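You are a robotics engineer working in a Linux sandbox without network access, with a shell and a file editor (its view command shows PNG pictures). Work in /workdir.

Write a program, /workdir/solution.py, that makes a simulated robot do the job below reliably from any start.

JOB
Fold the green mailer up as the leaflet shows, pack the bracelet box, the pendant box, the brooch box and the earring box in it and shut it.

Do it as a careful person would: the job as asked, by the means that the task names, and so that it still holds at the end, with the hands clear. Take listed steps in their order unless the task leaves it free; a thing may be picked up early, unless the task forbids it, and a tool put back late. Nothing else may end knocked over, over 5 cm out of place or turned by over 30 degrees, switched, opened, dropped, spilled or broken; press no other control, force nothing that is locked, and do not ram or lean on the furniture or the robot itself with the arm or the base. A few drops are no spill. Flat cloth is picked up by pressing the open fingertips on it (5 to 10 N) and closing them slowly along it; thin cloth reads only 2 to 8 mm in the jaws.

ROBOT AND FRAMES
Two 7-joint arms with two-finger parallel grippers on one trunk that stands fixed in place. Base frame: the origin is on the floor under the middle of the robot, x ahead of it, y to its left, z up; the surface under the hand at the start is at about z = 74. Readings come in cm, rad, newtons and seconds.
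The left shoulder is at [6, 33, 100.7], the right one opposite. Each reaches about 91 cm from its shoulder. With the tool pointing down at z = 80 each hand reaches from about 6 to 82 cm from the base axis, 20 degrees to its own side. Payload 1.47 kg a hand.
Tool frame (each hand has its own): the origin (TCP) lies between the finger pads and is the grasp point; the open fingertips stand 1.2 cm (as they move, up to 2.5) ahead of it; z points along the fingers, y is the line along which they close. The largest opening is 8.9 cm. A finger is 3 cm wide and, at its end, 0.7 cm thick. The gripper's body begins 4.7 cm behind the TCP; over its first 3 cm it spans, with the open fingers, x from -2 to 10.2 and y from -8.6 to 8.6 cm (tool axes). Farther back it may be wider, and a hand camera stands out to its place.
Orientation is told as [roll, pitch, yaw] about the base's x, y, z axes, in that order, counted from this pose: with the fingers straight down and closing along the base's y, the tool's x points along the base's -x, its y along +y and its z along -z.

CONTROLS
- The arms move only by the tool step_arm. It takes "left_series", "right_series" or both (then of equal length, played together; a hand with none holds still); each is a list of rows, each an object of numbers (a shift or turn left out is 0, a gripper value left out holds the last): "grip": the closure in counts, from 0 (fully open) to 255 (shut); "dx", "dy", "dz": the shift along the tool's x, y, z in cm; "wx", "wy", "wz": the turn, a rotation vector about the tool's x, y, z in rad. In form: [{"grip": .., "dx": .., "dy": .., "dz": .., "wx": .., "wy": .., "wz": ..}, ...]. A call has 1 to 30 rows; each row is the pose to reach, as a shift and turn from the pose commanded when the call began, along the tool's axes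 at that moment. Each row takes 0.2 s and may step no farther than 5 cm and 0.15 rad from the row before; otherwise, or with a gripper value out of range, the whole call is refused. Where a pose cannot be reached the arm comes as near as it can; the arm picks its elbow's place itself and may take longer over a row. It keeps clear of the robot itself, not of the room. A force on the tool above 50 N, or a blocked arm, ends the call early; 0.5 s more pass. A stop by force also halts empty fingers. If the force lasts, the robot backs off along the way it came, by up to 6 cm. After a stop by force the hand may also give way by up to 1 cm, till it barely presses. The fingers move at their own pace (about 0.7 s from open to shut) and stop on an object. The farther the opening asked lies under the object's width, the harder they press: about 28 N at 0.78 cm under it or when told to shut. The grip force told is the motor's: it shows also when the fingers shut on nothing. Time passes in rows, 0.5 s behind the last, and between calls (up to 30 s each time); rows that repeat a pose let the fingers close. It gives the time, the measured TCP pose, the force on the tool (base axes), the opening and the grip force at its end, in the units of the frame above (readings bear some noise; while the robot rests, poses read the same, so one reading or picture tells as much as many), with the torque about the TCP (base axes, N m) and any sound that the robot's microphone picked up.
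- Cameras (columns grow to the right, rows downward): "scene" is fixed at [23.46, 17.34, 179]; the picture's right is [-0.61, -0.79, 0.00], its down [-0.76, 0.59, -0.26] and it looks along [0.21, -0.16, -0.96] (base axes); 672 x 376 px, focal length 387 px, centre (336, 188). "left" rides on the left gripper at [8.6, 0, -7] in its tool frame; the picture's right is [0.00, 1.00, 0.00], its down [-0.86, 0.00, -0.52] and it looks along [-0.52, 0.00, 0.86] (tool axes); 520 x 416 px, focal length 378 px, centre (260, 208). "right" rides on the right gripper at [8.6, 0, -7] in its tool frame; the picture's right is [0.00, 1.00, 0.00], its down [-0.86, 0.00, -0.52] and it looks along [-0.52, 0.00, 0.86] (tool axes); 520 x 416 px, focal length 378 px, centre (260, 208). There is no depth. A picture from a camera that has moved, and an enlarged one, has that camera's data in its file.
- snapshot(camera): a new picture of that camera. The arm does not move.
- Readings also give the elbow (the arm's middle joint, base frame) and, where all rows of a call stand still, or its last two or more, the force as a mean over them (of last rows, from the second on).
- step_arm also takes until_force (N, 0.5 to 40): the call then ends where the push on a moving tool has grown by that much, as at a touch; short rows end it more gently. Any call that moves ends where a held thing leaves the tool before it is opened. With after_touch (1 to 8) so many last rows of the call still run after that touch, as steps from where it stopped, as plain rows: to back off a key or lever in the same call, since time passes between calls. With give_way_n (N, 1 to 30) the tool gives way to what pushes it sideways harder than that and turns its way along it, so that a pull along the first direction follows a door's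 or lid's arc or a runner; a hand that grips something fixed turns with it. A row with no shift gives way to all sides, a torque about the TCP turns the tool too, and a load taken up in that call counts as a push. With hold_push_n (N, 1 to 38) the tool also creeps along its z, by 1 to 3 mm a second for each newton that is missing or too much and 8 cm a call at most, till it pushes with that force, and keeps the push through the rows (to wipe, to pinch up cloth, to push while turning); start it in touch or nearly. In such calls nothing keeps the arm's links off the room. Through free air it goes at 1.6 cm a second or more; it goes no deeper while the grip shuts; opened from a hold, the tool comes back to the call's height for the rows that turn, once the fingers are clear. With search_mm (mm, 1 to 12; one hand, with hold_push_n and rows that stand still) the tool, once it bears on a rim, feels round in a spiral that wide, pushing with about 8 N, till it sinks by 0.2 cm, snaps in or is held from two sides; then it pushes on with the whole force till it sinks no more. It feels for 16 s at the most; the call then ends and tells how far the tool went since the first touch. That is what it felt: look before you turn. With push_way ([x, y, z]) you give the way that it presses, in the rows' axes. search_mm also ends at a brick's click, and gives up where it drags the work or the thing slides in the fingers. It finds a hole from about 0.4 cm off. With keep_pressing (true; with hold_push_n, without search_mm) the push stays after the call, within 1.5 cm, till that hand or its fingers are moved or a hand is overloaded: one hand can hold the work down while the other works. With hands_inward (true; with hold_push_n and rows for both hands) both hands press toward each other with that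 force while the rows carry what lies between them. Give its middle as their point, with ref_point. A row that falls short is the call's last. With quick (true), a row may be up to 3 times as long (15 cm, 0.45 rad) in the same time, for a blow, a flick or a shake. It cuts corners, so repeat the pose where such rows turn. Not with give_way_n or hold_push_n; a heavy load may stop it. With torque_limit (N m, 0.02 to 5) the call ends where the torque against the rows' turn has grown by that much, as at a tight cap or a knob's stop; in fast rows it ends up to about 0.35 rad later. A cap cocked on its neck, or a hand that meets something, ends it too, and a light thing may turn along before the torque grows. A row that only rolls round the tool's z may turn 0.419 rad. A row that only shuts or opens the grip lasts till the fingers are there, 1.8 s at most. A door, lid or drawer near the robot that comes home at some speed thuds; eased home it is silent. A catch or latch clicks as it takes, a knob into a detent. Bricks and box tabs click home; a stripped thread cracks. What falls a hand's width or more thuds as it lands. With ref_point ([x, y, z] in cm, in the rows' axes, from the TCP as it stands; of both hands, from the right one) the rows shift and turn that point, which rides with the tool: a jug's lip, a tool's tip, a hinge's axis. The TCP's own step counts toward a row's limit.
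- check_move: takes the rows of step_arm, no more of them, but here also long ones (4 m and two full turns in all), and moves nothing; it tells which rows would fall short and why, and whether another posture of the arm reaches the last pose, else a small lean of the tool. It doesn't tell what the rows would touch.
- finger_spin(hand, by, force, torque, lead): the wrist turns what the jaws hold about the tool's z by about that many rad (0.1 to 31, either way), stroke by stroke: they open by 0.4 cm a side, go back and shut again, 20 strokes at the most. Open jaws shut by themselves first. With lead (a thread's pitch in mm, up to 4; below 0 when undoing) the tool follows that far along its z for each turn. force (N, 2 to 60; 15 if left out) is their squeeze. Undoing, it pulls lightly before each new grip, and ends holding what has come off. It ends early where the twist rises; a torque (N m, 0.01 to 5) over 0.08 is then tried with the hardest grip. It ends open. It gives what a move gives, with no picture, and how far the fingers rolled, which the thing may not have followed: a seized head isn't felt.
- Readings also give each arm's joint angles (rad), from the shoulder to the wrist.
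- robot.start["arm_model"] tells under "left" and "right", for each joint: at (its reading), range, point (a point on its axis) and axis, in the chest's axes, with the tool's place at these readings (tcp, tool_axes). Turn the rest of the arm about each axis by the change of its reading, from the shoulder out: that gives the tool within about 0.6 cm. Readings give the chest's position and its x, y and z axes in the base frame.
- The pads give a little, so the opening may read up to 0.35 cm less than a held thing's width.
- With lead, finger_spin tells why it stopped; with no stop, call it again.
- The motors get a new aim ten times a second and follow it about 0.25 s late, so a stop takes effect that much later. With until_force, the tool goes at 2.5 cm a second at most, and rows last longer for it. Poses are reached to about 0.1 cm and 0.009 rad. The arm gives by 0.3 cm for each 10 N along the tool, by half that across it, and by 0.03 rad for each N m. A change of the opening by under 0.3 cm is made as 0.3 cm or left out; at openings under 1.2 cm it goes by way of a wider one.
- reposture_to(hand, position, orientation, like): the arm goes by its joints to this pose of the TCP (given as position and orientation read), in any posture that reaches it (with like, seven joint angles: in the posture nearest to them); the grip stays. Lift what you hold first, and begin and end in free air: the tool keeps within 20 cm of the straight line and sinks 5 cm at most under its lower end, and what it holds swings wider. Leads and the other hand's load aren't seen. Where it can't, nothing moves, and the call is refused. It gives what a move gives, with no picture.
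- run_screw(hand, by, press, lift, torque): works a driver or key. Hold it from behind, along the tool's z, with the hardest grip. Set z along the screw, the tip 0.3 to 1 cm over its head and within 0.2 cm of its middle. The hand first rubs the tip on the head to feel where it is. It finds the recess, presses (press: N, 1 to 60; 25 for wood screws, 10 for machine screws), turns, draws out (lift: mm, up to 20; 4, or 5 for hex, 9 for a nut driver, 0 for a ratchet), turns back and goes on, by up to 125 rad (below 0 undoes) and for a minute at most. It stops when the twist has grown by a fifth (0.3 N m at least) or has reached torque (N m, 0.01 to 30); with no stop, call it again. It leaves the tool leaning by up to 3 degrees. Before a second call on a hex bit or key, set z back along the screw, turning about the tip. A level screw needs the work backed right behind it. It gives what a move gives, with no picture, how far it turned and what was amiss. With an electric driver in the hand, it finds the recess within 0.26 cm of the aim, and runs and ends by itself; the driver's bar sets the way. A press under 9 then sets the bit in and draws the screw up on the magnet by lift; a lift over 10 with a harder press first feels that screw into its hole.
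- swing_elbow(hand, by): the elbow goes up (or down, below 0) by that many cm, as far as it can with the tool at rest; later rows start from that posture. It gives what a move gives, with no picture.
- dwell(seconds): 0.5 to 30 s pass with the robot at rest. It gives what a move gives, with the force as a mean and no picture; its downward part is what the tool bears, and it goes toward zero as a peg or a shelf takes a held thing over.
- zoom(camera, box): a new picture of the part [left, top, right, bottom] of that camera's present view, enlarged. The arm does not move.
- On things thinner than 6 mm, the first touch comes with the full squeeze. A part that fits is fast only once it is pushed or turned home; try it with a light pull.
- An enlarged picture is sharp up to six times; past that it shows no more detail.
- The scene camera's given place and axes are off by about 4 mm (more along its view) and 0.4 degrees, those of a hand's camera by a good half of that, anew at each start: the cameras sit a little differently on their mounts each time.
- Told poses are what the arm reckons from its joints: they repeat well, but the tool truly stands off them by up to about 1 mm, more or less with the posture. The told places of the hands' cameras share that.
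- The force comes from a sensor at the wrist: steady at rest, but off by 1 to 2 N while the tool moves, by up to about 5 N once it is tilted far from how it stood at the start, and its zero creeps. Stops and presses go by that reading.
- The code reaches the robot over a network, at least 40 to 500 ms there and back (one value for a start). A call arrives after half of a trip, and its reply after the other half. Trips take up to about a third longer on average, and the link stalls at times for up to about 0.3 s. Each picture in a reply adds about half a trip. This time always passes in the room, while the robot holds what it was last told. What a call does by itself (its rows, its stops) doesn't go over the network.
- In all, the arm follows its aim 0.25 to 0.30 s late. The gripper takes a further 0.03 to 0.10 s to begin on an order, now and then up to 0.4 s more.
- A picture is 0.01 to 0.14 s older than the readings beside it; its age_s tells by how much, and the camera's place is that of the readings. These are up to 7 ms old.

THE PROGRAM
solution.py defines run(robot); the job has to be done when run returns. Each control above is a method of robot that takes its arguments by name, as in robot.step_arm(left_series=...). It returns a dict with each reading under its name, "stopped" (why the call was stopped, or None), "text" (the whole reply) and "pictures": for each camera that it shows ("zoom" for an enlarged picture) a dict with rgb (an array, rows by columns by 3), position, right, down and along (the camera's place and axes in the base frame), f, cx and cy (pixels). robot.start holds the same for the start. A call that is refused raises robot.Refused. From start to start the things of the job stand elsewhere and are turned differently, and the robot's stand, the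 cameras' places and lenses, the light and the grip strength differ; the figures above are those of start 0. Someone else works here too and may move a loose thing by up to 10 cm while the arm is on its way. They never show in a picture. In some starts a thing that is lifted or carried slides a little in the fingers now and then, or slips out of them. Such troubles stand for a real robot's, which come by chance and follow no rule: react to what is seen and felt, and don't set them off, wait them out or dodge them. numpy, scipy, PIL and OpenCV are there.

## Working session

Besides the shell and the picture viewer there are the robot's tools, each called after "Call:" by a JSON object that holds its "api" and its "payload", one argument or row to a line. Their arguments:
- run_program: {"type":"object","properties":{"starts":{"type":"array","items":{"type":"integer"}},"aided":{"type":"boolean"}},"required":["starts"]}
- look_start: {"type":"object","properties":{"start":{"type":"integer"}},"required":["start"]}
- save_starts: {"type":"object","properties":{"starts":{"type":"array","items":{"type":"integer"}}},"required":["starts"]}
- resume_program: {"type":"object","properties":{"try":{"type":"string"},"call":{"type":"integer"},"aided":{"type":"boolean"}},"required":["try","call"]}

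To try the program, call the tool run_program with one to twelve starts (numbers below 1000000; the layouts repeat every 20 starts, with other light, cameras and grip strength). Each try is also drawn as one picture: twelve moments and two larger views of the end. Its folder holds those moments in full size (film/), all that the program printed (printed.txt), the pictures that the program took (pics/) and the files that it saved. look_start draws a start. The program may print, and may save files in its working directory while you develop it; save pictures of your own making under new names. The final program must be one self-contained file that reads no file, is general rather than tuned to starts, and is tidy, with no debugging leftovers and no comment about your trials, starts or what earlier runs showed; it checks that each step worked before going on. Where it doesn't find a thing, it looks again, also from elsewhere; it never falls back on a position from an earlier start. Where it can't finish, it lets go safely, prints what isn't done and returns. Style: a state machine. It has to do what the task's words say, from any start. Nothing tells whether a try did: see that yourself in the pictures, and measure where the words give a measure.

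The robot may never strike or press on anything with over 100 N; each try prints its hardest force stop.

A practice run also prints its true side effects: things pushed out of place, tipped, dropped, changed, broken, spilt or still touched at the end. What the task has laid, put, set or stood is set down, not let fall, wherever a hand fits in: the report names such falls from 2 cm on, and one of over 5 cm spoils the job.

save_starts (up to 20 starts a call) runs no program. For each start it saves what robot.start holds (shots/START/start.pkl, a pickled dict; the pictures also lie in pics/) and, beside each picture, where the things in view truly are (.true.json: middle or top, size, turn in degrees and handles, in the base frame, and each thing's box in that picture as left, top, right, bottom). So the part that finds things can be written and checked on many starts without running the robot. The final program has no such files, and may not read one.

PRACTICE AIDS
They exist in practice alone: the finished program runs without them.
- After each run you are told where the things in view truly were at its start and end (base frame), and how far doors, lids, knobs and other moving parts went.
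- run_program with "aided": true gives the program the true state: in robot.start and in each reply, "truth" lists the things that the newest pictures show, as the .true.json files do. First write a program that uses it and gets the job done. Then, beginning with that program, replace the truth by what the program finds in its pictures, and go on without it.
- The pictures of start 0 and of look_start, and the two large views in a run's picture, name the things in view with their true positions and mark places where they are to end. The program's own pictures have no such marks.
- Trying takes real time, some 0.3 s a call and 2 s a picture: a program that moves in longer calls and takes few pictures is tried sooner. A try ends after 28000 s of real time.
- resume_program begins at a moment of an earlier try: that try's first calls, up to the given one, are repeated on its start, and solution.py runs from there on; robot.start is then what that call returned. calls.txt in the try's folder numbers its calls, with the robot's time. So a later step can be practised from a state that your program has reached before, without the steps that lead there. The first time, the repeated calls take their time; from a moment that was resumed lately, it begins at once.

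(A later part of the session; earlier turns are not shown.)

```bash
cd /workdir && cat src/p1_geometry.py src/p2_rig.py
```

```text
import collections
import itertools
import math
import re

import cv2
import numpy as np
from scipy import ndimage
from scipy.optimize import least_squares
from scipy.spatial.transform import Rotation

# ----------------------------------------------------------------------------- geometry

HANDS = ("left", "right")
SIDE = {"left": 1, "right": -1}
HAND = {1: "left", -1: "right"}
TOOL_DOWN = np.diag([-1.0, 1.0, -1.0])
UP = np.array([0.0, 0.0, 1.0])


def vec(*values):
    return np.array(values, float)


def unit(v):
    return v / np.linalg.norm(v)


def sin(degrees):
    return math.sin(math.radians(degrees))


def cos(degrees):
    return math.cos(math.radians(degrees))


def wrap(degrees, period=360.0):
    return (degrees + period / 2) % period - period / 2


def turn_about(axis, radians):
    x, y, z = axis
    k = np.array([[0, -z, y], [z, 0, -x], [-y, x, 0]])
    return np.eye(3) + math.sin(radians) * k + (1 - math.cos(radians)) * k @ k


def rot_x(degrees):
    return turn_about((1, 0, 0), math.radians(degrees))


def rot_y(degrees):
    return turn_about((0, 1, 0), math.radians(degrees))


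def rot_z(degrees):
    return turn_about((0, 0, 1), math.radians(degrees))


def rotvec(matrix):
    return cv2.Rodrigues(np.ascontiguousarray(matrix))[0].ravel()


def from_rotvec(vector):
    return cv2.Rodrigues(np.asarray(vector, float))[0]


class Pose:
    """A place of the TCP, the tool's axes, and the grip in counts."""

    def __init__(self, p, axes, grip):
        self.p, self.axes, self.grip = np.asarray(p, float), axes, grip

    def moved(self, shift):
        return Pose(self.p + shift, self.axes, self.grip)

    def with_grip(self, grip):
        return Pose(self.p, self.axes, grip)

    def point(self, local):
        return self.p + self.axes @ local

    def towards(self, other, part):
        turn = from_rotvec(rotvec(self.axes.T @ other.axes) * part)
        return Pose(self.p + (other.p - self.p) * part, self.axes @ turn, other.grip)

    def upright(self):
        """The tool's axes after the least turn that points it straight down."""
        axis = np.cross(self.axes[:, 2], -UP)
        length = np.linalg.norm(axis)
        return self.axes if length < 1e-6 else turn_about(axis / length, math.atan2(length, -self.axes[2, 2])) @ self.axes

    def gap(self, other):
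        return np.linalg.norm(other.p - self.p), np.linalg.norm(rotvec(self.axes.T @ other.axes))


def in_steps(path, step, turn):
    """A path of poses with further ones put in between."""
    poses = [path[0]]
    for a, b in zip(path, path[1:]):
        count = max(1, math.ceil(max(np.array(a.gap(b)) / (step, turn))))
        poses += [a.towards(b, (k + 1) / count) for k in range(count)]
    return poses


# ----------------------------------------------------------------------------- the gripper

OPEN, SHUT = 0, 255
LINK, LINK_OPEN, LINK_SWING = 5.5, math.radians(40.15), 0.85


def link_angle(grip):
    return LINK_OPEN - LINK_SWING * grip / SHUT


def opening(grip):
    return max(0.0, 2 * (0.9 + LINK * math.sin(link_angle(grip))))


def grip_for(width):
    angle = math.asin((min(max(width, 0.0), 8.89) / 2 - 0.9) / LINK)
    return min(SHUT, max(OPEN, (LINK_OPEN - angle) / LINK_SWING * SHUT))


def tip_ahead(grip):
    return LINK * math.cos(link_angle(grip)) - 3.0


def pad_edge(grip, finger):
    """The end of one pad in the tool frame; finger 0 is the middle between the two."""
    return vec(0, finger * opening(grip) / 2, tip_ahead(grip))


def bar(a, b, half_x, half_across):
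    """A box from a to b, both (y, z) in the tool frame."""
    a, b = vec(0, *a), vec(0, *b)
    along = unit(b - a)
    axes = np.column_stack([vec(1, 0, 0), np.cross(along, vec(1, 0, 0)), along])
    return (a + b) / 2, axes, vec(half_x, half_across, np.linalg.norm(b - a) / 2)


class HandShape:
    """The gripper, its camera and the arm's last link as boxes in the tool frame."""

    _made = {}

    @classmethod
    def at(cls, grip):
        key = int(round(grip / 5))
        if key not in cls._made:
            cls._made[key] = cls(key * 5)
        return cls._made[key]

    def __init__(self, grip):
        pad, tip, swing = opening(grip) / 2, tip_ahead(grip), link_angle(grip) + 0.454
        knee = 3.5 + 4.9 * math.sin(swing), -9.1 + 4.9 * math.cos(swing)
        fingers, rest = [], []
        for s in (1, -1):
            fingers += [bar((s * (pad + 0.35), tip - 4), (s * (pad + 0.35), tip), 1.6, 0.35),
                        bar((s * (pad + 1.0), tip - 4.6), (s * (pad + 1.0), tip - 0.8), 0.8, 0.3)]
            rest += [bar((s * (pad + 0.7), tip - 4.2), (s * (pad + 2.9), tip - 6.4), 1.5, 0.65),
                     bar((s * 2.0, -7.6), (s * (pad + 1.3), tip - 4.3), 1.5, 0.7),
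                     bar((s * (pad + 2.6), tip - 6.1), (s * knee[0], knee[1]), 0.8, 0.7),
                     bar((s * 3.5, -9.1), (s * (knee[0] + 0.3), knee[1] + 0.2), 0.8, 0.8)]
        rest += [bar((0, -7.5), (0, -4.7), 2.4, 5.0), bar((0, -11), (0, -7.5), 3.1, 5.0),
                 (vec(-4.4, 0, -9.7), np.eye(3), vec(1.2, 1.6, 1.9)),
                 (vec(9.4, 0, -8.3), rot_y(-31), vec(1.6, 1.6, 1.6)),
                 (vec(6.0, 0, -11.3), rot_y(-31), vec(3.5, 0.7, 0.7))]
        for angle in (0, 45):
            rest += [(vec(0, 0, -13.5), rot_z(angle), vec(3.4, 3.4, 2.5)),
                     (vec(0, 0, -22.5), rot_z(angle), vec(3.5, 3.5, 6.5))]
        boxes = fingers + rest
        self.fingers = len(fingers)
        self.centres, self.axes, self.halves = (np.array(part) for part in zip(*boxes))
        self.outline = []
        for centre, axes, half in boxes:
            ticks = [np.linspace(-h, h, int(h / 1.1) + 2) for h in half]
            grid = np.stack(np.meshgrid(*ticks), -1).reshape(-1, 3)
            self.outline.append(centre + grid[(np.abs(grid) > half - 1e-6).any(1)] @ axes.T)
        self.finger_points = np.vstack(self.outline[:self.fingers])
        self.body_points = np.vstack(self.outline[self.fingers:])
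        self.points = np.vstack(self.outline)

    def distances(self, local):
        """How far each point lies from each box (rows: boxes)."""
        over = np.abs((local[None] - self.centres[:, None]) @ self.axes) - self.halves[:, None]
        return np.linalg.norm(np.maximum(over, 0), axis=2) + np.minimum(over.max(2), 0)


def hand_gap(pose, points, fingers=True):
    """The least distance between a hand and some points."""
    shape = HandShape.at(pose.grip)
    local = (points - pose.p) @ pose.axes
    local = local[(np.abs(local[:, 1]) < 13) & (local[:, 0] > -9) & (local[:, 0] < 16) & (local[:, 2] < 7)]
    if not len(local):
        return 4.0
    return min(4.0, shape.distances(local)[0 if fingers else shape.fingers:].min())


def hand_points(pose, fingers=True):
    shape = HandShape.at(pose.grip)
    return pose.p + (shape.points if fingers else shape.body_points) @ pose.axes.T


# ----------------------------------------------------------------------------- the arms

class ArmModel:
    """Kinematics of one arm, from the joint axes that the robot tells."""

    def __init__(self, told, chest, chest_axes):
        turn = np.array(chest_axes, float).T
        self.home = np.array(told["at"])
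        self.low, self.high = np.array(told["range"]).T
        self.points = np.array(told["point"]) @ turn.T + chest
        self.axes = np.array([unit(turn @ a) for a in told["axis"]])
        self.tcp = turn @ told["tcp"] + chest
        self.tool = Rotation.from_matrix(turn @ np.array(told["tool_axes"]).T).as_matrix()
        self.skews = np.array([[[0, -z, y], [z, 0, -x], [-y, x, 0]] for x, y, z in self.axes])
        self.squares = self.skews @ self.skews

    def forward(self, joints):
        """The TCP, the tool's axes, and each joint's point and axis."""
        change = (joints - self.home)[:, None, None]
        turns = np.eye(3) + np.sin(change) * self.skews + (1 - np.cos(change)) * self.squares
        turn, shift = np.eye(3), np.zeros(3)
        points, axes = np.empty((7, 3)), np.empty((7, 3))
        for i in range(7):
            points[i], axes[i] = turn @ self.points[i] + shift, turn @ self.axes[i]
            turn = turn @ turns[i]
            shift = points[i] - turn @ self.points[i]
        return turn @ self.tcp + shift, turn @ self.tool, points, axes

    def seeds(self, pose, joints):
        """Postures to start a search from: the arm swung toward the pose, the wrist rolled either way."""
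        joints = joints.copy()
        there, here = pose.point(vec(0, 0, -25)) - self.points[1], self.forward(joints)[0] - self.points[1]
        joints[0] += (math.atan2(there[1], there[0]) - math.atan2(here[1], here[0])) * self.axes[0, 2]
        _, tool, _, axes = self.forward(joints)
        turn = tool.T @ pose.axes
        roll = joints[6] + math.atan2(turn[1, 0] - turn[0, 1], turn[0, 0] + turn[1, 1]) * (axes[6] @ tool[:, 2])
        rolls = [r for r in roll + 2 * math.pi * np.arange(-1, 2) if abs(r) < 3.9]
        return [np.append(joints[:6], np.clip(r, self.low[6] + 0.1, self.high[6] - 0.1)) for r in rolls]

    def solve(self, pose, joints, rounds=25):
        """The joint angles near the given ones that reach a pose, or None."""
        joints = np.array(joints, float)
        for _ in range(rounds):
            tcp, tool, points, axes = self.forward(joints)
            miss = np.concatenate([(pose.p - tcp) / 25, rotvec(pose.axes @ tool.T)])
            if np.abs(miss).max() < 2e-3:
                return joints
            jacobian = np.vstack([np.cross(axes, tcp - points).T / 25, axes.T])
            stuck = (joints <= self.low + 0.061) | (joints >= self.high - 0.061)
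            jacobian[:, stuck & (np.sign(jacobian.T @ miss) == np.sign(joints - (self.low + self.high) / 2))] = 0
            step = jacobian.T @ np.linalg.solve(jacobian @ jacobian.T + 1e-3 * np.eye(6), miss)
            joints = np.clip(joints + step * min(1.0, 0.5 / np.abs(step).max(initial=1e-9)),
                             self.low + 0.06, self.high - 0.06)
        return None

    def swivels(self, pose, joints):
        """The postures that reach the same pose with the elbow swung to either side."""
        found = [joints]
        for way in (1, -1):
            now, last = joints, None
            for _ in range(7):
                tcp, _, points, axes = self.forward(now)
                idle = np.linalg.svd(np.vstack([np.cross(axes, tcp - points).T / 25, axes.T]))[2][-1]
                last = idle * (way if last is None else np.sign(idle @ last))
                now = self.solve(pose, np.clip(now + 0.4 * last, self.low, self.high))
                if now is None:
                    break
                found.append(now)
        return found

    def follow(self, poses, joints):
        """The joint angles along poses, as the robot would pick them; or None."""
        found = []
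        for pose in poses:
            joints = self.solve(pose, joints)
            if joints is None:
                return None
            found.append(joints)
        return np.array(found)

    def balls(self, joints):
        """Centres of spheres (see BALL_RADII) that cover the arm, then the hand."""
        tcp, tool, points, axes = self.forward(joints)
        shoulder, elbow, wrist = points[1], points[3], points[5]
        centres = [shoulder - UP * 22, shoulder - UP * 11, shoulder, (shoulder + points[2]) / 2, points[2]]
        centres += [elbow + (wrist - elbow) * t for t in (0, 0.2, 0.4, 0.6, 0.8)]
        centres += [wrist - axes[5] * 4, wrist + axes[5] * 4] + [tcp - tool[:, 2] * back for back in (29, 23, 17)]
        return np.vstack([centres, tcp + HAND_BALLS @ tool.T])


ARM_BALLS = 15
HAND_BALLS = np.array([(9.4, 0, -8.5), (5, 0, -11), (0, 0, -10), (0, 5.5, -6.5), (0, -5.5, -6.5)])
BALL_RADII = np.array([6.5] * 5 + [6.5, 6.5, 6.0, 6.5, 6.5] + [4.5] * 2 + [4.5, 4.2, 4.0] + [3.5, 2.5, 5.0, 3.0, 3.0])


# ----------------------------------------------------------------------------- the mailer

CARD = 0.3
WALL_X, WALL_Y, WALL_H = 5.65, 9.83, 5.9


def mirrored(half):
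    return half + [(x, -y) for x, y in reversed(half)]


def blank_panels():
    """Each panel's parent, a point of its crease, the crease's axis and its outline when flat."""
    notch = [(-10.49 - 1.08 * (1 - cos(a)), 1.08 * sin(a)) for a in (15, 45, 70, 90)]
    ear = [(5.95, 9.49), (5.95, 14.2), (6.4, 14.72), (9.7, 14.72), (11.1, 12.2), (11.3, 9.49)]
    wing = [(11.8, 8.72), (11.95, 9.6), (12.3, 10.3), (12.95, 11.2), (14.0, 12.2), (16.45, 13.72),
            (20.05, 13.72), (21.95, 8.72)]
    tuck = [(22.5, 8.24)] + [(25.57 + 2.3 * sin(a), 5.94 + 2.3 * cos(a)) for a in (0, 22, 45, 68, 90)]
    panels = {
        "base": (None, (0, 0), (0, 1), mirrored([(-WALL_X, WALL_Y), (WALL_X, WALL_Y)])),
        "front": ("base", (-WALL_X, 0), (0, 1), mirrored(notch + [(-11.57, 9.55), (-WALL_X, 9.55)])),
        "back": ("base", (WALL_X, 0), (0, -1), mirrored([(WALL_X, 9.55), (11.54, 9.55)])),
        "lid": ("back", (11.54, 0), (0, -1), mirrored([(11.54, 8.77), (22.5, 8.77)])),
        "tuck": ("lid", (22.5, 0), (0, -1), mirrored(tuck)),
    }
    for s in (1, -1):
        for name, parent, crease, outline in (
                ("front ear", "front", 9.49, [(-x, y) for x, y in ear]),
                ("back ear", "back", 9.49, ear),
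                ("wing", "lid", 8.72, wing),
                ("outer", "base", WALL_Y, [(-5.8, WALL_Y), (-5.8, 15.73), (5.8, 15.73), (5.8, WALL_Y)]),
                ("top", ("outer", s), 15.73, [(-5.35, 15.73), (-5.35, 16.4), (5.35, 16.4), (5.35, 15.73)]),
                ("inner", ("top", s), 16.4, [(-5.33, 16.4), (-5.07, 22.1), (5.07, 22.1), (5.33, 16.4)])):
            panels[name, s] = (parent, (0, s * crease), (s, 0), [(x, s * y) for x, y in outline])
    return panels


PANELS = blank_panels()


def panel_grid(outline, pitch=0.9):
    """Points all over a flat panel, its rim included."""
    rim = np.array(outline, float)
    points = [a + (b - a) * t for a, b in zip(rim, np.roll(rim, -1, 0))
              for t in np.arange(0, 1, pitch / max(np.linalg.norm(b - a), pitch))]
    contour = rim.astype(np.float32)
    points += [(x, y) for x in np.arange(rim[:, 0].min(), rim[:, 0].max(), 1.3 * pitch)
               for y in np.arange(rim[:, 1].min(), rim[:, 1].max(), 1.3 * pitch)
               if cv2.pointPolygonTest(contour, (x, y), True) > 0.3]
    return np.column_stack([np.array(points), np.zeros(len(points))])


PANEL_GRIDS = {name: panel_grid(panel[3]) for name, panel in PANELS.items()}


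class Mailer:
    """Where the mailer lies and how far each crease is folded (degrees).

    Its own frame: x from the base's middle toward the lid, y to the left, z up from the table.
    """

    def __init__(self, x, y, yaw, table, folds=None):
        self.origin, self.yaw = vec(x, y, table), yaw
        self.axes = rot_z(yaw)
        self.folds = dict.fromkeys(PANELS, 0.0)
        self.folds.update(folds or {})

    def folded(self, folds):
        return Mailer(self.origin[0], self.origin[1], self.yaw, self.origin[2], {**self.folds, **folds})

    def shifted(self, x, y):
        return Mailer(*self.world((x, y, 0))[:2], self.yaw, self.origin[2], self.folds)

    def towards(self, other, part):
        x, y, table = self.origin + (other.origin - self.origin) * part
        return Mailer(x, y, self.yaw + (other.yaw - self.yaw) * part, table, self.folds)

    def world(self, local):
        return self.origin + np.asarray(local, float) @ self.axes.T

    def local(self, world):
        return (np.asarray(world, float) - self.origin) @ self.axes

    def placing(self, name):
        """Turn and shift that take a panel's flat coordinates (z from mid-card) to the mailer's frame."""
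        parent, point, axis, _ = PANELS[name]
        if parent is None:
            return np.eye(3), UP * CARD / 2
        turn, shift = self.placing(parent)
        own, point = turn_about((*axis, 0), math.radians(self.folds[name])), vec(*point, 0)
        return turn @ own, shift + turn @ (point - own @ point)

    def on(self, name, flat):
        turn, shift = self.placing(name)
        return np.asarray(flat, float) @ turn.T + shift

    def points(self, without=()):
        return self.world(np.vstack([self.on(n, PANEL_GRIDS[n]) for n in PANELS if n not in without]))

    def pose(self, place, turn, grip, feature=None):
        """The hand, turned from straight down, with a point of it (its tip) at a place in this frame."""
        axes = self.axes @ turn @ TOOL_DOWN
        return Pose(self.world(place) - axes @ (pad_edge(grip, 0) if feature is None else feature), axes, grip)


# ----------------------------------------------------------------------------- moving the robot

class Trouble(Exception):
    """A step could not be done."""


Course = collections.namedtuple("Course", "mark start balls work")
TABLE, CRUISE = 74.0, 27.0
WHY=[]
ROOM_WIDTH = {"left": 51.0, "right": 62.0}


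class Rig:
    """The two arms: keeps track of what they were told and turns paths of poses into calls."""

    def __init__(self, robot):
        self.robot, self.reply = robot, robot.start
        chest = np.array(self.reply["chest position"])
        self.arms = {h: ArmModel(ARM_MODEL(robot)[h], chest, self.reply["chest axes"]) for h in HANDS}
        self.aims, self.planned, self.rest = {}, {}, {}
        self.rest_place = {h: vec(38, 31 * SIDE[h], TABLE + CRUISE + 2) for h in HANDS}
        for hand, arm in self.arms.items():
            self.sync(hand, grip_for(self.width(hand)))
            pose = Pose(self.rest_place[hand], rot_z(180) @ TOOL_DOWN, OPEN)
            self.rest[hand] = arm.solve(pose, vec(0, -0.4, 0, 2.2, 0, 1.3, 0))

    def width(self, hand):
        return self.reply[hand + "_gripper_width"]

    def force(self, hand):
        return np.array(self.reply[hand + "_ft_force"])

    def joints(self, hand):
        return np.array(self.reply[hand + "_joint angles"])

    def pose(self, hand):
        axes = Rotation.from_euler("xyz", self.reply[hand + "_orientation"]).as_matrix() @ TOOL_DOWN
        return Pose(self.reply[hand + "_position"], axes, grip_for(self.width(hand)))

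    def sync(self, hand, grip=None):
        """Takes the measured pose for the commanded one."""
        self.aims[hand] = self.pose(hand).with_grip(self.aims[hand].grip if grip is None else grip)

    def call(self, name, **arguments):
        self.reply = getattr(self.robot, name)(**arguments)
        return self.reply

    def rows(self, paths, step, turn):
        """The paths cut into equally many poses, no farther apart than a step."""
        now, rows = {h: self.aims[h] for h in paths}, {h: [] for h in paths}
        for i in range(max(map(len, paths.values()))):
            goals = {h: path[min(i, len(path) - 1)] for h, path in paths.items()}
            gaps = np.array([now[h].gap(goal) for h, goal in goals.items()])
            count = max(1, math.ceil((gaps / (step, turn)).max() - 1e-6))
            for h, goal in goals.items():
                rows[h] += [now[h].towards(goal, (k + 1) / count) for k in range(count)]
            now = goals
        return rows

    def series(self, hand, poses):
        start, series = self.aims[hand], []
        for pose in poses:
            values = [*(pose.p - start.p) @ start.axes, *rotvec(start.axes.T @ pose.axes), pose.grip]
            series.append({k: round(float(v), 5) for k, v in zip(("dx", "dy", "dz", "wx", "wy", "wz", "grip"), values)})
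        return series

    def move(self, paths, step=4.0, turn=0.13, **options):
        """Plays paths (lists of poses, by hand) together. True if it ended at a touch that was asked for."""
        rows = self.rows(paths, step, turn)
        while any(rows.values()):
            count = min(30, int(2.8 / turn), *map(len, rows.values()))
            self.call("step_arm", **{h + "_series": self.series(h, r[:count]) for h, r in rows.items()}, **options)
            stop, short = self.reply["stopped"], "out of reach" in self.reply["text"]
            if stop and "left the tool" in stop:
                count = min(count, int(re.search(r"row (\d+)", stop).group(1)))
            for hand, poses in rows.items():
                self.aims[hand] = poses[count - 1]
                if stop or short or "hold_push_n" in options:
                    self.sync(hand)
            if short:
                raise Trouble("an arm fell short of its way")
            rows = {h: r[count:] for h, r in rows.items()}
            if stop and "left the tool" in stop:
                rows = self.rows(rows, step, turn)
            elif stop and "until_force" in options and "limit" not in stop:
                return True
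            elif stop:
                raise Trouble(stop.split(";")[0])
        return False

    def go(self, hand, *poses, **options):
        return self.move({hand: list(poses)}, **options)

    def shift(self, hand, by, **options):
        return self.go(hand, self.aims[hand].moved(by), **options)

    def grip(self, hand, grip):
        self.go(hand, self.aims[hand].with_grip(grip))

    def push(self, hand, force, way, poses=None, rows=8, **options):
        """Presses along a way with a steady force, standing still or following poses."""
        way = [float(v) for v in way @ self.aims[hand].axes]
        return self.move({hand: poses or [self.aims[hand]] * rows}, hold_push_n=force, push_way=way, **options)

    def reposture(self, hand, joints):
        tcp, tool, _, _ = self.arms[hand].forward(joints)
        angles = Rotation.from_matrix(tool @ TOOL_DOWN).as_euler("xyz")
        self.call("reposture_to", hand=hand, position=tcp.tolist(), orientation=angles.tolist(), like=joints.tolist())
        self.sync(hand)
        if self.reply["stopped"]:
            raise Trouble(self.reply["stopped"])

    def above(self, pose):
        return Pose((*pose.p[:2], max(TABLE + CRUISE, pose.p[2])), pose.axes, pose.grip)

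    def courses(self, hand, path):
        """The ways in which an arm can go from rest along a path, each with a mark (1 is good, under 0 is bad)."""
        arm, found, top = self.arms[hand], [], self.above(path[0])
        down, work = in_steps([top, path[0]], 7, 0.25), in_steps(path, 7, 0.25)
        for seed in arm.seeds(top, self.rest[hand]):
            first = arm.solve(top, seed)
            for joints in [] if first is None else arm.swivels(top, first):
                on = arm.follow(down + work[1:], joints)
                if on is None:
                    continue
                lead = np.linspace(self.rest[hand], joints, 7)
                balls = np.array([arm.balls(j) for j in (*lead, *on)])
                swerve = np.array([arm.forward(j)[0] for j in lead]) - np.linspace(self.rest_place[hand], top.p, 7)
                rooms = ((np.minimum(on - arm.low, arm.high - on).min() - 0.06) / 0.2,
                         (ROOM_WIDTH[hand] - balls[..., 1] * SIDE[hand] - BALL_RADII).min() / 3,
                         (np.linalg.norm(balls[:, 10:, None] - balls[:, None, :4], axis=3).min() - 12) / 4,
                         (balls[:, 4:ARM_BALLS, 2].min() - TABLE - 6) / 4, (balls[..., 0].min() + 14) / 4,
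                         (1.0 - np.abs(np.diff(on, axis=0)).max()) / 0.5,
                         (17 - np.linalg.norm(swerve, axis=1).max()) / 5, (swerve[:, 2].min() + 4) / 2)
                WHY.append(np.round(rooms,1))
                found.append(Course(min(1.0, *rooms) - 0.03 * np.linalg.norm((joints - self.rest[hand])[:6]),
                                    joints, balls, len(work)))
        return found

    def plan(self, paths):
        """The best courses for one path, or for two of which the second is gone while the first is under way."""
        options = [self.courses(hand, path) for hand, path in paths.items()]
        best = -math.inf, None
        for courses in itertools.product(*options):
            mark = min(course.mark for course in courses) + 0.1 * sum(course.mark for course in courses)
            if len(courses) == 2 and mark > best[0]:
                first, second = courses
                gaps = np.linalg.norm(first.balls[-first.work:, None, :, None] - second.balls[:, None], axis=4)
                gaps[..., ARM_BALLS:, ARM_BALLS:] = np.inf
                mark = min(mark, ((gaps - BALL_RADII[:, None] - BALL_RADII).min() + 1) / 4)
            if mark > best[0]:
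                best = mark, courses
        return best

    def choose(self, options, paths_of):
        """Picks the option whose paths suit the arms best; come() then takes the postures planned for them."""
        best = -0.3, None, None
        for option in options:
            paths = paths_of(option)
            mark, courses = self.plan(paths)
            log('  option',option,round(mark,2))
            if mark > best[0]:
                best = mark, option, dict(zip(paths, courses))
            if mark > 0.8:
                break
        if best[2] is None:
            raise Trouble("the arms cannot reach the work")
        self.planned = best[2]
        return best[1]

    def come(self, hand, pose, gap=3.0):
        """From rest to a little over a pose."""
        if hand in self.planned:
            self.reposture(hand, self.planned.pop(hand).start)
        self.go(hand, self.above(pose), pose.moved(UP * (gap + 4)))
        self.go(hand, pose.moved(UP * gap), step=1.5)

    def retire(self, hand):
        """Straight up, then to rest."""
        self.sync(hand)
        self.go(hand, self.above(self.aims[hand]))
        self.reposture(hand, self.rest[hand])
```

```bash
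cd /workdir && cat src/p4_fold.py src/dev.py src/e6.py src/e7.py; cat off.py viz.py
```

```text
# ----------------------------------------------------------------------------- folding

def tilted(back=0.0, left=0.0, roll=0.0):
    """A turn of the upright hand: rolled about itself, its top leaning to the left and toward the lid."""
    return rot_y(back) @ rot_x(-left) @ rot_z(roll)


def span(first, last, pitch):
    return np.linspace(first, last, math.ceil(abs(last - first) / pitch) + 1)


class Folder:
    """The moves that fold the mailer. self.mailer tells where it is believed to lie."""

    def __init__(self, rig):
        self.rig, self.mailer, self.roll = rig, None, 1

    def local(self, hand, feature=None):
        pose = self.rig.pose(hand)
        return self.mailer.local(pose.point(pad_edge(self.rig.aims[hand].grip, 0) if feature is None else feature))

    def shift(self, hand, *shifts, step=2.0):
        """Moves a hand from where it truly is by shifts in the mailer's frame."""
        self.rig.sync(hand)
        places = np.cumsum(shifts, axis=0) @ self.mailer.axes.T
        self.rig.go(hand, *[self.rig.aims[hand].moved(p) for p in places], step=step)
        self.rig.sync(hand)

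    def hold_down(self, hand, pose, force):
        """Presses the mailer onto the table and keeps it so."""
        self.rig.come(hand, pose, 0.6)
        self.rig.push(hand, force, -UP, keep_pressing=True)

    def let_up(self, hand):
        self.shift(hand, UP * 1.5, step=0.5)
        self.rig.retire(hand)

    # The back crease is broken in from the front: the base is swung up while the back wall is held flat.

    def swung(self, side, angle, radius, lean, grip=OPEN, finger=1, off=0.0):
        """The lifting hand at the front wall while the base is swung up by an angle."""
        place = (WALL_X - radius * cos(angle) + off * sin(angle), 3.5 * side, radius * sin(angle) + off * cos(angle))
        return self.mailer.pose(place, tilted(-lean, 0, 90 * self.roll), grip, pad_edge(grip, finger * self.roll))

    def swing_paths(self, option):
        side, self.roll = option
        hold = self.mailer.pose((8.4, side, 0.6), tilted(0, -33 * side, 180), SHUT)
        rows = ((0, 18, 3.5), (36, 17, 3.5), (0, 17, 20), (70, 14, 20), (80, 14, 10))
        carry = [self.carrying(self.mailer, side), self.carrying(self.goal, side), self.carrying(self.goal, side, wall=58)]
        return {HAND[-side]: [hold], HAND[side]: [self.swung(side, *row) for row in rows] + carry}

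    def lift_edge(self, hand, outward, length, first, last, force):
        """Takes a panel's edge up along its arc by the friction of a pad that is pushed against it."""
        for start, end in zip(span(first, last, 32), span(first, last, 32)[1:]):
            pose, middle = self.rig.aims[hand], (start + end) / 2
            arc = [pose.moved(length * (outward * (cos(a) - cos(start)) + UP * (sin(a) - sin(start))))
                   for a in span(start, end, 2.2)[1:]]
            self.rig.push(hand, force, -outward * cos(middle) - UP * sin(middle), arc)

    def lift_base(self, side):
        """Lifts the front edge far enough to leave it standing off the table."""
        rig, hand, inward = self.rig, HAND[side], self.mailer.axes[:, 0]
        rig.come(hand, self.swung(side, 0, 17.9, 3.5), 0.7)
        rig.go(hand, self.swung(side, 0, 17.9, 3.5, off=-0.08), step=0.3)
        rig.push(hand, 10, inward, rows=10)
        self.mailer = self.mailer.shifted(self.local(hand, pad_edge(OPEN, self.roll))[0] + 11.52, 0)
        self.lift_edge(hand, -inward, 17.2, 0, 32, 10); st(rig,self.mailer,hand,'top')
        self.shift(hand, vec(-5, 0, 0))

    def scoop_front_wall(self, side):
        """Takes the raised edge on a pad and swings the base up until the wall lies between the fingers."""
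        rig, hand, inward = self.rig, HAND[side], self.mailer.axes[:, 0]
        rig.go(hand, self.swung(side, 22, 21, 20), self.swung(side, 0, 18, 20, off=2.5))
        rig.go(hand, self.swung(side, 0, 17.8, 20, off=0.2), step=0.6)
        rig.push(hand, 4, inward, rows=12)
        self.lift_edge(hand, -inward, 17.2, 7, 47, 4)
        rig.go(hand, self.swung(side, 55, 14.8, 20), self.swung(side, 63, 14.3, 20), self.swung(side, 70, 14, 20), step=1.2)

    def crease_back(self, side):
        rig, hand = self.rig, HAND[side]
        rig.go(hand, *[self.swung(side, 70, 14, 20, grip) for grip in (50, 100, 150, 200, 230, SHUT, SHUT)])
        rig.go(hand, *[self.swung(side, a, 14, 90 - a, SHUT, 0, 0.15) for a in (74, 78, 82, 76, 70)])
        rig.go(hand, *[self.carrying(self.mailer, side, a) for a in (64, 58)])

    def carrying(self, mailer, side, base=0.0, wall=70.0):
        """The hand that holds the front wall, with the base swung up by an angle."""
        hinge = vec(WALL_X - 2 * WALL_X * cos(base), 3.5 * side, 0.15 + 0.3 * cos(base) + 2 * WALL_X * sin(base))
        return mailer.pose(hinge + 2.7 * vec(-cos(wall), 0, sin(wall)), tilted(wall - 90, 0, 90 * self.roll), SHUT)

    def lay_and_square(self, side):
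        """Lays the base down again, draws the mailer to its working place and lets go."""
        rig, hand, goal = self.rig, HAND[side], self.goal
        rig.go(hand, *[self.carrying(self.mailer, side, a) for a in span(52, 0, 7)])
        rig.go(hand, *[self.carrying(self.mailer.towards(goal, t), side) for t in span(0, 1, 0.07)])
        self.mailer = goal
        rig.go(hand, self.carrying(goal, side, wall=58))
        rig.go(hand, *[goal.pose((-7.3 - 0.5 * k, 3.5 * side, 2.6 - 0.3 * k), tilted(-32, 0, 90 * self.roll), grip, pad_edge(grip, self.roll))
                       for k, grip in enumerate((230, 190, 150, 110, 70))])
        self.shift(hand, vec(-2.5, 0, -0.3), vec(-0.5, 0, 4))
        rig.retire(hand)

    # A crease springs back by about 60 degrees, so the long walls are folded that far past upright.

    def on_wall(self, end, y, angle, radius, back, left=0.0):
        """The shut hand with an edge of its tip on the outside of the front (-1) or back (1) wall."""
        place = (end * (WALL_X + radius * cos(angle) + 0.15 * sin(angle)), y, 0.15 + radius * sin(angle) - 0.15 * cos(angle))
        return self.mailer.pose(place, tilted(back, left, 90 * self.roll), SHUT, self.pressing_edge(end))

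    def pressing_edge(self, end):
        return vec(0, end * self.roll * 0.7, tip_ahead(SHUT))

    def press_wall(self, hand, end, y, back, angle):
        """Presses a wall that is folded far over on, until its measured angle is the one asked."""
        rig, aim, reached = self.rig, 133.0, 133.0
        for _ in range(7):
            aim += min(10.0, angle - reached + 0.5)
            rig.go(hand, self.on_wall(end, y, aim, 5.1, back), step=0.3)
            x, _, z = self.local(hand, self.pressing_edge(end))
            reached = math.degrees(math.atan2(z - 0.15, end * x - WALL_X)) - 1.5
            log('   press',round(aim,1),round(reached,1),rig.force(hand)@self.mailer.axes); see(rig); log('     ',ang(),self.mailer.local(TRUTH['green mailer']['centre']))
            if reached > angle - 0.7 or np.linalg.norm(rig.force(hand)) > 34:
                break
        rig.go(hand, *[self.on_wall(end, y, a, 5.1, back) for a in span(aim, 130, 5)])

    def on_flap(self, side):
        return self.mailer.pose((0, 18.3 * side, CARD + 0.3), tilted(0, 14 * side, -90 * side), 20)

    def back_wall_path(self, option):
        side, self.roll, lean = option

        def at(angle, radius):
            back, left = np.interp(angle, (60, 130), (-8, 8)), np.interp(angle, (50, 100), (lean * side, 0))
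            return self.on_wall(1, -2.0 * side, angle, radius, back, left)
        start = self.mailer.folds["back"]
        path = [at(start, 23.8).moved(UP * -3.5)] + [at(a, 22.2).moved(UP * -2.5 * cos(a)) for a in span(start + 5, 60, 6)]
        path += [at(a, np.interp(a, (60, 90), (21, 19.5))) for a in span(68, 133, 6)]
        return path + [at(133, r) for r in (15, 10, 5.1)]

    def raise_back_wall(self, angle):
        rig = self.rig
        option = rig.choose([(s, r * s, lean) for lean in (0, 20, 38) for r in (-1, 1) for s in (1, -1)],
                            lambda o: {HAND[-o[0]]: [self.on_flap(-o[0])], HAND[o[0]]: self.back_wall_path(o)[::3]})
        side, hand, path = option[0], HAND[option[0]], self.back_wall_path(option)
        self.hold_down(HAND[-side], self.on_flap(-side), 33)
        rig.come(hand, path[0])
        rig.go(hand, path[0], step=1.5); st(rig,self.mailer,hand,'hook')
        rig.go(hand, *path[1:6]); st(rig,self.mailer,hand,'o1')
        rig.go(hand, *path[6:-3]); st(rig,self.mailer,hand,'over')
        rig.go(hand, *path[-3:], step=2.5); st(rig,self.mailer,hand,'down')
        self.press_wall(hand, 1, -2.0 * side, 8, angle)
        rig.go(hand, *path[:-16:-1])
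        rig.retire(hand); st(rig,self.mailer,hand,'BACK')
        self.let_up(HAND[-side])

    def front_wall_path(self, option):
        side, self.roll = option

        def at(angle, radius=5.1):
            return self.on_wall(-1, -3.5 * side, angle, radius, np.interp(angle, (40, 110), (-32, -18)))
        return [at(10, 8.5)] + [at(a) for a in span(14, 133, 8)]

    def raise_front_wall(self, angle):
        rig = self.rig
        option = rig.choose([(s, r * s) for r in (-1, 1) for s in (1, -1)],
                            lambda o: {HAND[-o[0]]: [self.on_flap(-o[0])], HAND[o[0]]: self.front_wall_path(o)[::4]})
        side, hand, path = option[0], HAND[option[0]], self.front_wall_path(option)
        self.hold_down(HAND[-side], self.on_flap(-side), 33)
        rig.come(hand, path[0])
        rig.go(hand, *path, step=1.5); st(rig,self.mailer,hand,'over')
        self.press_wall(hand, -1, -3.5 * side, -18, angle)
        rig.go(hand, *path[:-9:-1])
        self.shift(hand, vec(-1.5, 0, 0))
        rig.retire(hand); st(rig,self.mailer,hand,'FRONT')
        self.let_up(HAND[-side])

    def break_back_crease(self):
        rig = self.rig
        option = rig.choose([(s, r * s) for r in (-1, 1) for s in (1, -1)], self.swing_paths)
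        side, hold = option[0], self.swing_paths(option)[HAND[-option[0]]][0]; F=HAND[side]
        self.hold_down(HAND[-side], hold, 28)
        self.lift_base(side); st(rig,self.mailer,F,'lifted')
        if tfolds()['back']<1: raise Trouble('no lift')
        self.scoop_front_wall(side); st(rig,self.mailer,F,'scooped')
        self.crease_back(side); st(rig,self.mailer,F,'creased')
        self.let_up(HAND[-side]); st(rig,self.mailer,F,'up')
        self.lay_and_square(side); st(rig,self.mailer,F,'laid')

    # The ears are pushed at their feet, where the push does not bend the wall that they hang on.

    def on_base(self, y, side, width):
        """The hand of one side with its fingertips on the base."""
        grip = grip_for(width)
        return self.mailer.pose((-0.9, y, CARD + 0.1), tilted(-4, 6 * side), grip)

    def ear_path(self, end, side, angle=150.0):
        def at(a):
            radius = np.interp(a, (30, 90), (4.2, 4.8)) if a <= 90 else 1.9 / sin(a)
            x = WALL_X - radius * sin(a) + 0.15 * cos(a) + (1.45 if a <= 90 else -1.45)
            y = 9.49 + radius * cos(a) + 0.15 * sin(a) + 0.33
            back = np.interp(a, (60, 140), (0, -12)) if end > 0 else 0
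            return self.mailer.pose((end * x, side * y, 1.15 - back / 40), tilted(back, 50 * side), SHUT)
        outward = self.mailer.axes[:, 1] * side
        return [at(-40).moved(outward * 4), at(-40)] + [at(a) for a in (*span(-25, 90, 12), *span(110, angle, 10))]

    def fold_ears(self, side):
        rig, hand = self.rig, HAND[side]
        hold, paths = self.on_base(0.5 * side, -side, 4.0), [self.ear_path(end, side) for end in (-1, 1)]
        rig.choose([0], lambda _: {HAND[-side]: [hold], hand: paths[0][::5] + paths[1][::5]})
        self.hold_down(HAND[-side], hold, 30)
        rig.come(hand, paths[0][0])
        for path in paths:
            outward = self.mailer.axes[:, 1] * side
            rig.go(hand, path[0].moved(UP * 2), *path[:8], step=1.5); st(rig,self.mailer,hand,'e1')
            rig.go(hand, *path[8:13], step=1.5); st(rig,self.mailer,hand,'e2')
            rig.go(hand, *path[13:], step=1.0); st(rig,self.mailer,hand,'e3')
            rig.go(hand, path[12], path[12].moved(outward * 8 + UP * 2), step=2.0); st(rig,self.mailer,hand,'e4')
        rig.retire(hand)
        self.let_up(HAND[-side])


np.set_printoptions(precision=2, suppress=True, linewidth=200)
LOG=open('log.txt','w')
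def log(*a): print(*a,file=LOG,flush=True); print(*a,file=TR,flush=True)
TRUTH={}; FRESH=set(); TRACE=[]; TX=open('texts.txt','w'); TR=open('trace.txt','w')
def ARM_MODEL(robot):
    return robot.start.get('arm_model') or ARMS_SAVED
def note(r):
    new={t['name']:t for t in r.get('truth',[]) or []}
    TRUTH.update(new)
    if 'green mailer' not in new: return
    FRESH.clear(); FRESH.update(new)
    ax=rot_z(new['green mailer']['yaw']+90); c=np.array(new['green mailer']['centre'])
    flat=c[2]<74.35
    def put(k,v):
        if tname(k) not in new and flat: TRUTH[tname(k)]={'now':v}; FRESH.add(tname(k))
    def up(k,end):
        a=np.array(new[tname(k)]['axis'])@ax*k[1]*end; return math.degrees(math.atan2(a[2],end*a[0]))
    for s in (1,-1):
        for w,end in (('front',-1),('back',1)):
            if tname((w+' ear',s)) in new: put(w,up((w+' ear',s),end))
        if tname(('top',s)) in new:
            p=(np.array(new[tname(('top',s))]['pivot'])-c)@ax; put(('outer',s),math.degrees(math.atan2(p[2],s*p[1]-9.83)))
    for s in (1,-1):
        if tname(('wing',s)) in new and tname('back') in TRUTH: put('lid',wrap(up(('wing',s),1)-TRUTH[tname('back')]['now']))
_call=Rig.call
def _c(self,name,**a):
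    r=_call(self,name,**a); note(r)
    print(r['text'],file=TX,flush=True)
    if 'out of reach' in r['text']: log('   SHORT',[l for l in r['text'].split('\n') if 'out of reach' in l][0][40:200])
    if TRACE:
        m=TRACE[0].mailer
        for h in HANDS:
            if m is not None and (h+'_series' in a or a.get('hand')==h):
                p=self.pose(h); print('     ',name,h[0],len(a.get(h+'_series',[])),m.local(p.point(pad_edge(p.grip,0))),'F',self.force(h)@m.axes,'w%.2f'%self.width(h),{k:np.round(v,2) for k,v in a.items() if k in('hold_push_n','until_force','push_way')},file=TR,flush=True)
    if r.get('stopped'): log('   STOP',name,r['stopped'][:110])
    return r
Rig.call=_c
NAMES={'front':'front wall','back':'back wall','lid':'lid','tuck':'tuck flap','front ear':'front ear','back ear':'back ear','outer':'outer wall','top':'wall top','inner':'inner wall','wing':'lid wing'}
def tname(k): return 'green mailer '+(NAMES[k] if isinstance(k,str) else HAND[k[1]]+' '+NAMES[k[0]])
def tfolds(): return {k:TRUTH[tname(k)]['now'] for k in PANELS if k!='base' and tname(k) in TRUTH}
def short(k): return k[:2] if isinstance(k,str) else HAND[k[1]][0].upper()+''.join(w[0] for w in k[0].split())
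def ang(least=1.5): return ' '.join('%s%s%.1f'%(short(k),'=' if tname(k) in FRESH else '~',v) for k,v in tfolds().items() if abs(v)>least)
def tmailer():
    t=TRUTH['green mailer']; return Mailer(t['centre'][0],t['centre'][1],wrap(t['yaw']+90),74.,tfolds())
def see(rig,cam='scene'):
    r=rig.robot.snapshot(camera=cam); note(r); return r
def st(rig,m,h,tag='',f=0,look=True):
    if look: see(rig)
    p=rig.pose(h); t=TRUTH['green mailer']
    log(tag,h[0],m.local(p.point(pad_edge(p.grip,f))),'F',rig.force(h)@m.axes,'w%.2f'%rig.width(h),'|',m.local(t['centre']),'%.1f'%wrap(t['yaw']+90-m.yaw),ang())
ARMS_SAVED={"left": {"at": [0.67858, -0.31538, -0.26128, 2.10853, -0.08221, 1.33902, -2.69322], "range": [[-3.05433, 3.05433], [-2.02458, 2.05949], [-3.05433, 3.05433], [-0.05236, 3.15905], [-3.05433, 3.05433], [-1.65806, 3.10669], [-3.05433, 3.05433]], "point": [[6.0, 33.0, 0.0], [6.0, 33.0, 0.0], [-1.07, 38.7, 27.85], [3.53, 36.73, 29.43], [35.44, 22.08, 29.08], [35.44, 22.08, 29.08], [42.29, 18.78, 19.38]], "axis": [[0.0, 0.0, -1.0], [0.6277, 0.7784, 0.0], [0.2415, -0.1947, -0.9507], [0.4152, 0.9062, -0.0801], [-0.877, 0.4221, 0.2296], [0.4337, 0.9011, -0.0002], [0.0, 0.0002, 1.0]], "slides": [False, False, False, False, False, False, False], "tcp": [42.29, 18.78, 4.4], "tool_axes": [[-1.0, 0.0001, 0.0], [0.0001, 1.0, -0.0002], [0.0, -0.0002, -1.0]]}, "right": {"at": [1.39731, -0.5517, -0.79203, 2.04151, -0.3831, 1.51268, -2.43264], "range": [[-3.05433, 3.05433], [-2.02458, 2.05949], [-3.05433, 3.05433], [-0.05236, 3.15905], [-3.05433, 3.05433], [-1.65806, 3.10669], [-3.05433, 3.05433]], "point": [[6.0, -33.0, 0.0], [6.0, -33.0, 0.0], [3.35, -48.13, 24.95], [7.57, -45.68, 26.89], [35.73, -25.35, 32.07], [35.73, -25.35, 32.07], [41.5, -20.4, 22.37]], "axis": [[0.0, 0.0, 1.0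], [-0.985, 0.1726, 0.0], [-0.0905, -0.5162, 0.8517], [-0.5872, 0.7183, 0.3731], [0.7579, 0.6498, -0.0582], [-0.6509, 0.7592, -0.0002], [0.0, -0.0002, -1.0]], "slides": [False, False, False, False, False, False, False], "tcp": [41.5, -20.41, 7.39], "tool_axes": [[-1.0, 0.0003, 0.0], [0.0003, 1.0, -0.0002], [0.0, -0.0002, -1.0]]}}
def run(robot):
    note(robot.start); rig=Rig(robot); f=Folder(rig); TRACE.append(f); see(rig); m=f.mailer=tmailer()
    try:
        for s in (1,-1):
            f.fold_ears(s); st(rig,f.mailer,'left','end'); f.mailer=tmailer()
    except Trouble as t: log('TROUBLE',t)
def run(robot):
    for c in ('left','right'): robot.snapshot(camera=c)
exec(open('/workdir/viz.py').read()); exec(open('/workdir/src/p2_rig.py').read())
np.set_printoptions(precision=2, suppress=True, linewidth=200)
def ARM_MODEL(r): return r.start['arm_model']
class FR:
    def __init__(s,i): s.start=load(i)
def rig_of(i): return Rig(FR(i))
def hh(a,b): return min(hand_gap(a,hand_points(b)),hand_gap(b,hand_points(a)))
exec(open('/workdir/src/p4_fold.py').read())
def log(*a): pass
import numpy as np, cv2, json, pickle
exec(open('/workdir/src/p1_geometry.py').read())
def cam(eye,at,f=700,w=520,h=416):
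    eye=np.array(eye,float);a=unit(np.array(at,float)-eye);r=unit(np.cross(a,UP));d=np.cross(a,r)
    return dict(position=eye,along=a,right=r,down=d,f=f,cx=w/2,cy=h/2,rgb=np.full((h,w,3),235,np.uint8))
def proj(pic,P):
    d=np.asarray(P,float)-np.array(pic['position']); z=d@np.array(pic['along'])
    return np.stack([pic['cx']+pic['f']*(d@np.array(pic['right']))/z, pic['cy']+pic['f']*(d@np.array(pic['down']))/z],-1),z
FACES=[[0,1,3,2],[4,5,7,6],[0,1,5,4],[2,3,7,6],[0,2,6,4],[1,3,7,5]]
CORN=np.array([[x,y,z] for x in(-1,1) for y in(-1,1) for z in(-1,1)],float)
def polys(m,poses):
    out=[]
    if m is not None:
        for n,p in PANELS.items(): out.append((m.world(m.on(n,[(x,y,0) for x,y in p[3]])),(70,150,80)))
    for k,pose in enumerate(poses):
        s=HandShape.at(pose.grip)
        for c,a,h in zip(s.centres,s.axes,s.halves):
            P=pose.p+(c+(CORN*h)@a.T)@pose.axes.T
            for f in FACES: out.append((P[f],(200,120,120) if k==0 else (120,140,220)))
    return out
def render(pic,m,poses,text=''):
    im=pic['rgb'].copy();h,w=im.shape[:2];zb=np.full((h,w),1e9)
    v,u=np.mgrid[:h,:w];rays=pic['along']+((u-pic['cx'])/pic['f'])[...,None]*pic['right']+((v-pic['cy'])/pic['f'])[...,None]*pic['down']
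    for P,col in polys(m,poses):
        uv,z=proj(pic,P)
        if z.min()<1: continue
        n=unit(np.cross(P[1]-P[0],P[-1]-P[0]));mk=np.zeros((h,w),np.uint8);q=np.round(uv).astype(np.int32)
        cv2.fillPoly(mk,[q],1);cv2.polylines(mk,[q],True,2);i=np.nonzero(mk)
        t=((P[0]-pic['position'])@n)/(rays[i]@n+1e-9);t=np.clip(t,z.min(),z.max());ok=t<zb[i]+.02;j=(i[0][ok],i[1][ok]);zb[j]=t[ok]
        sh=.6+.4*abs(n@unit(vec(.3,.5,.8)));im[j]=(np.array(col)*sh*np.where(mk[j]==2,.55,1)[:,None]).astype(np.uint8)
    cv2.putText(im,text,(4,14),0,.45,(0,0,0));return im
def arms_of(start):
    return {h:ArmModel(start['arm_model'][h],np.array(start['chest position']),start['chest axes']) for h in HANDS}
def load(i): return pickle.load(open(f'/workdir/shots/{i}/start.pkl','rb'))
def truth(i):
    T={}
    for c in ['scene','left','right']:
        for t in json.load(open(f'/workdir/shots/{i}/pics/000_{c}.true.json'))['things']: T[t['name']]=t
    return T
def true_mailer(i):
    t=truth(i)['green mailer'];return Mailer(t['centre'][0],t['centre'][1],t['yaw']+90,74.)
def save(name,ims,cols):
    ims=list(ims)
    while len(ims)%cols: ims.append(ims[0]*0)
    cv2.imwrite('/workdir/v/'+name+'.png',np.vstack([np.hstack(ims[i:i+cols]) for i in range(0,len(ims),cols)])[...,::-1])
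```

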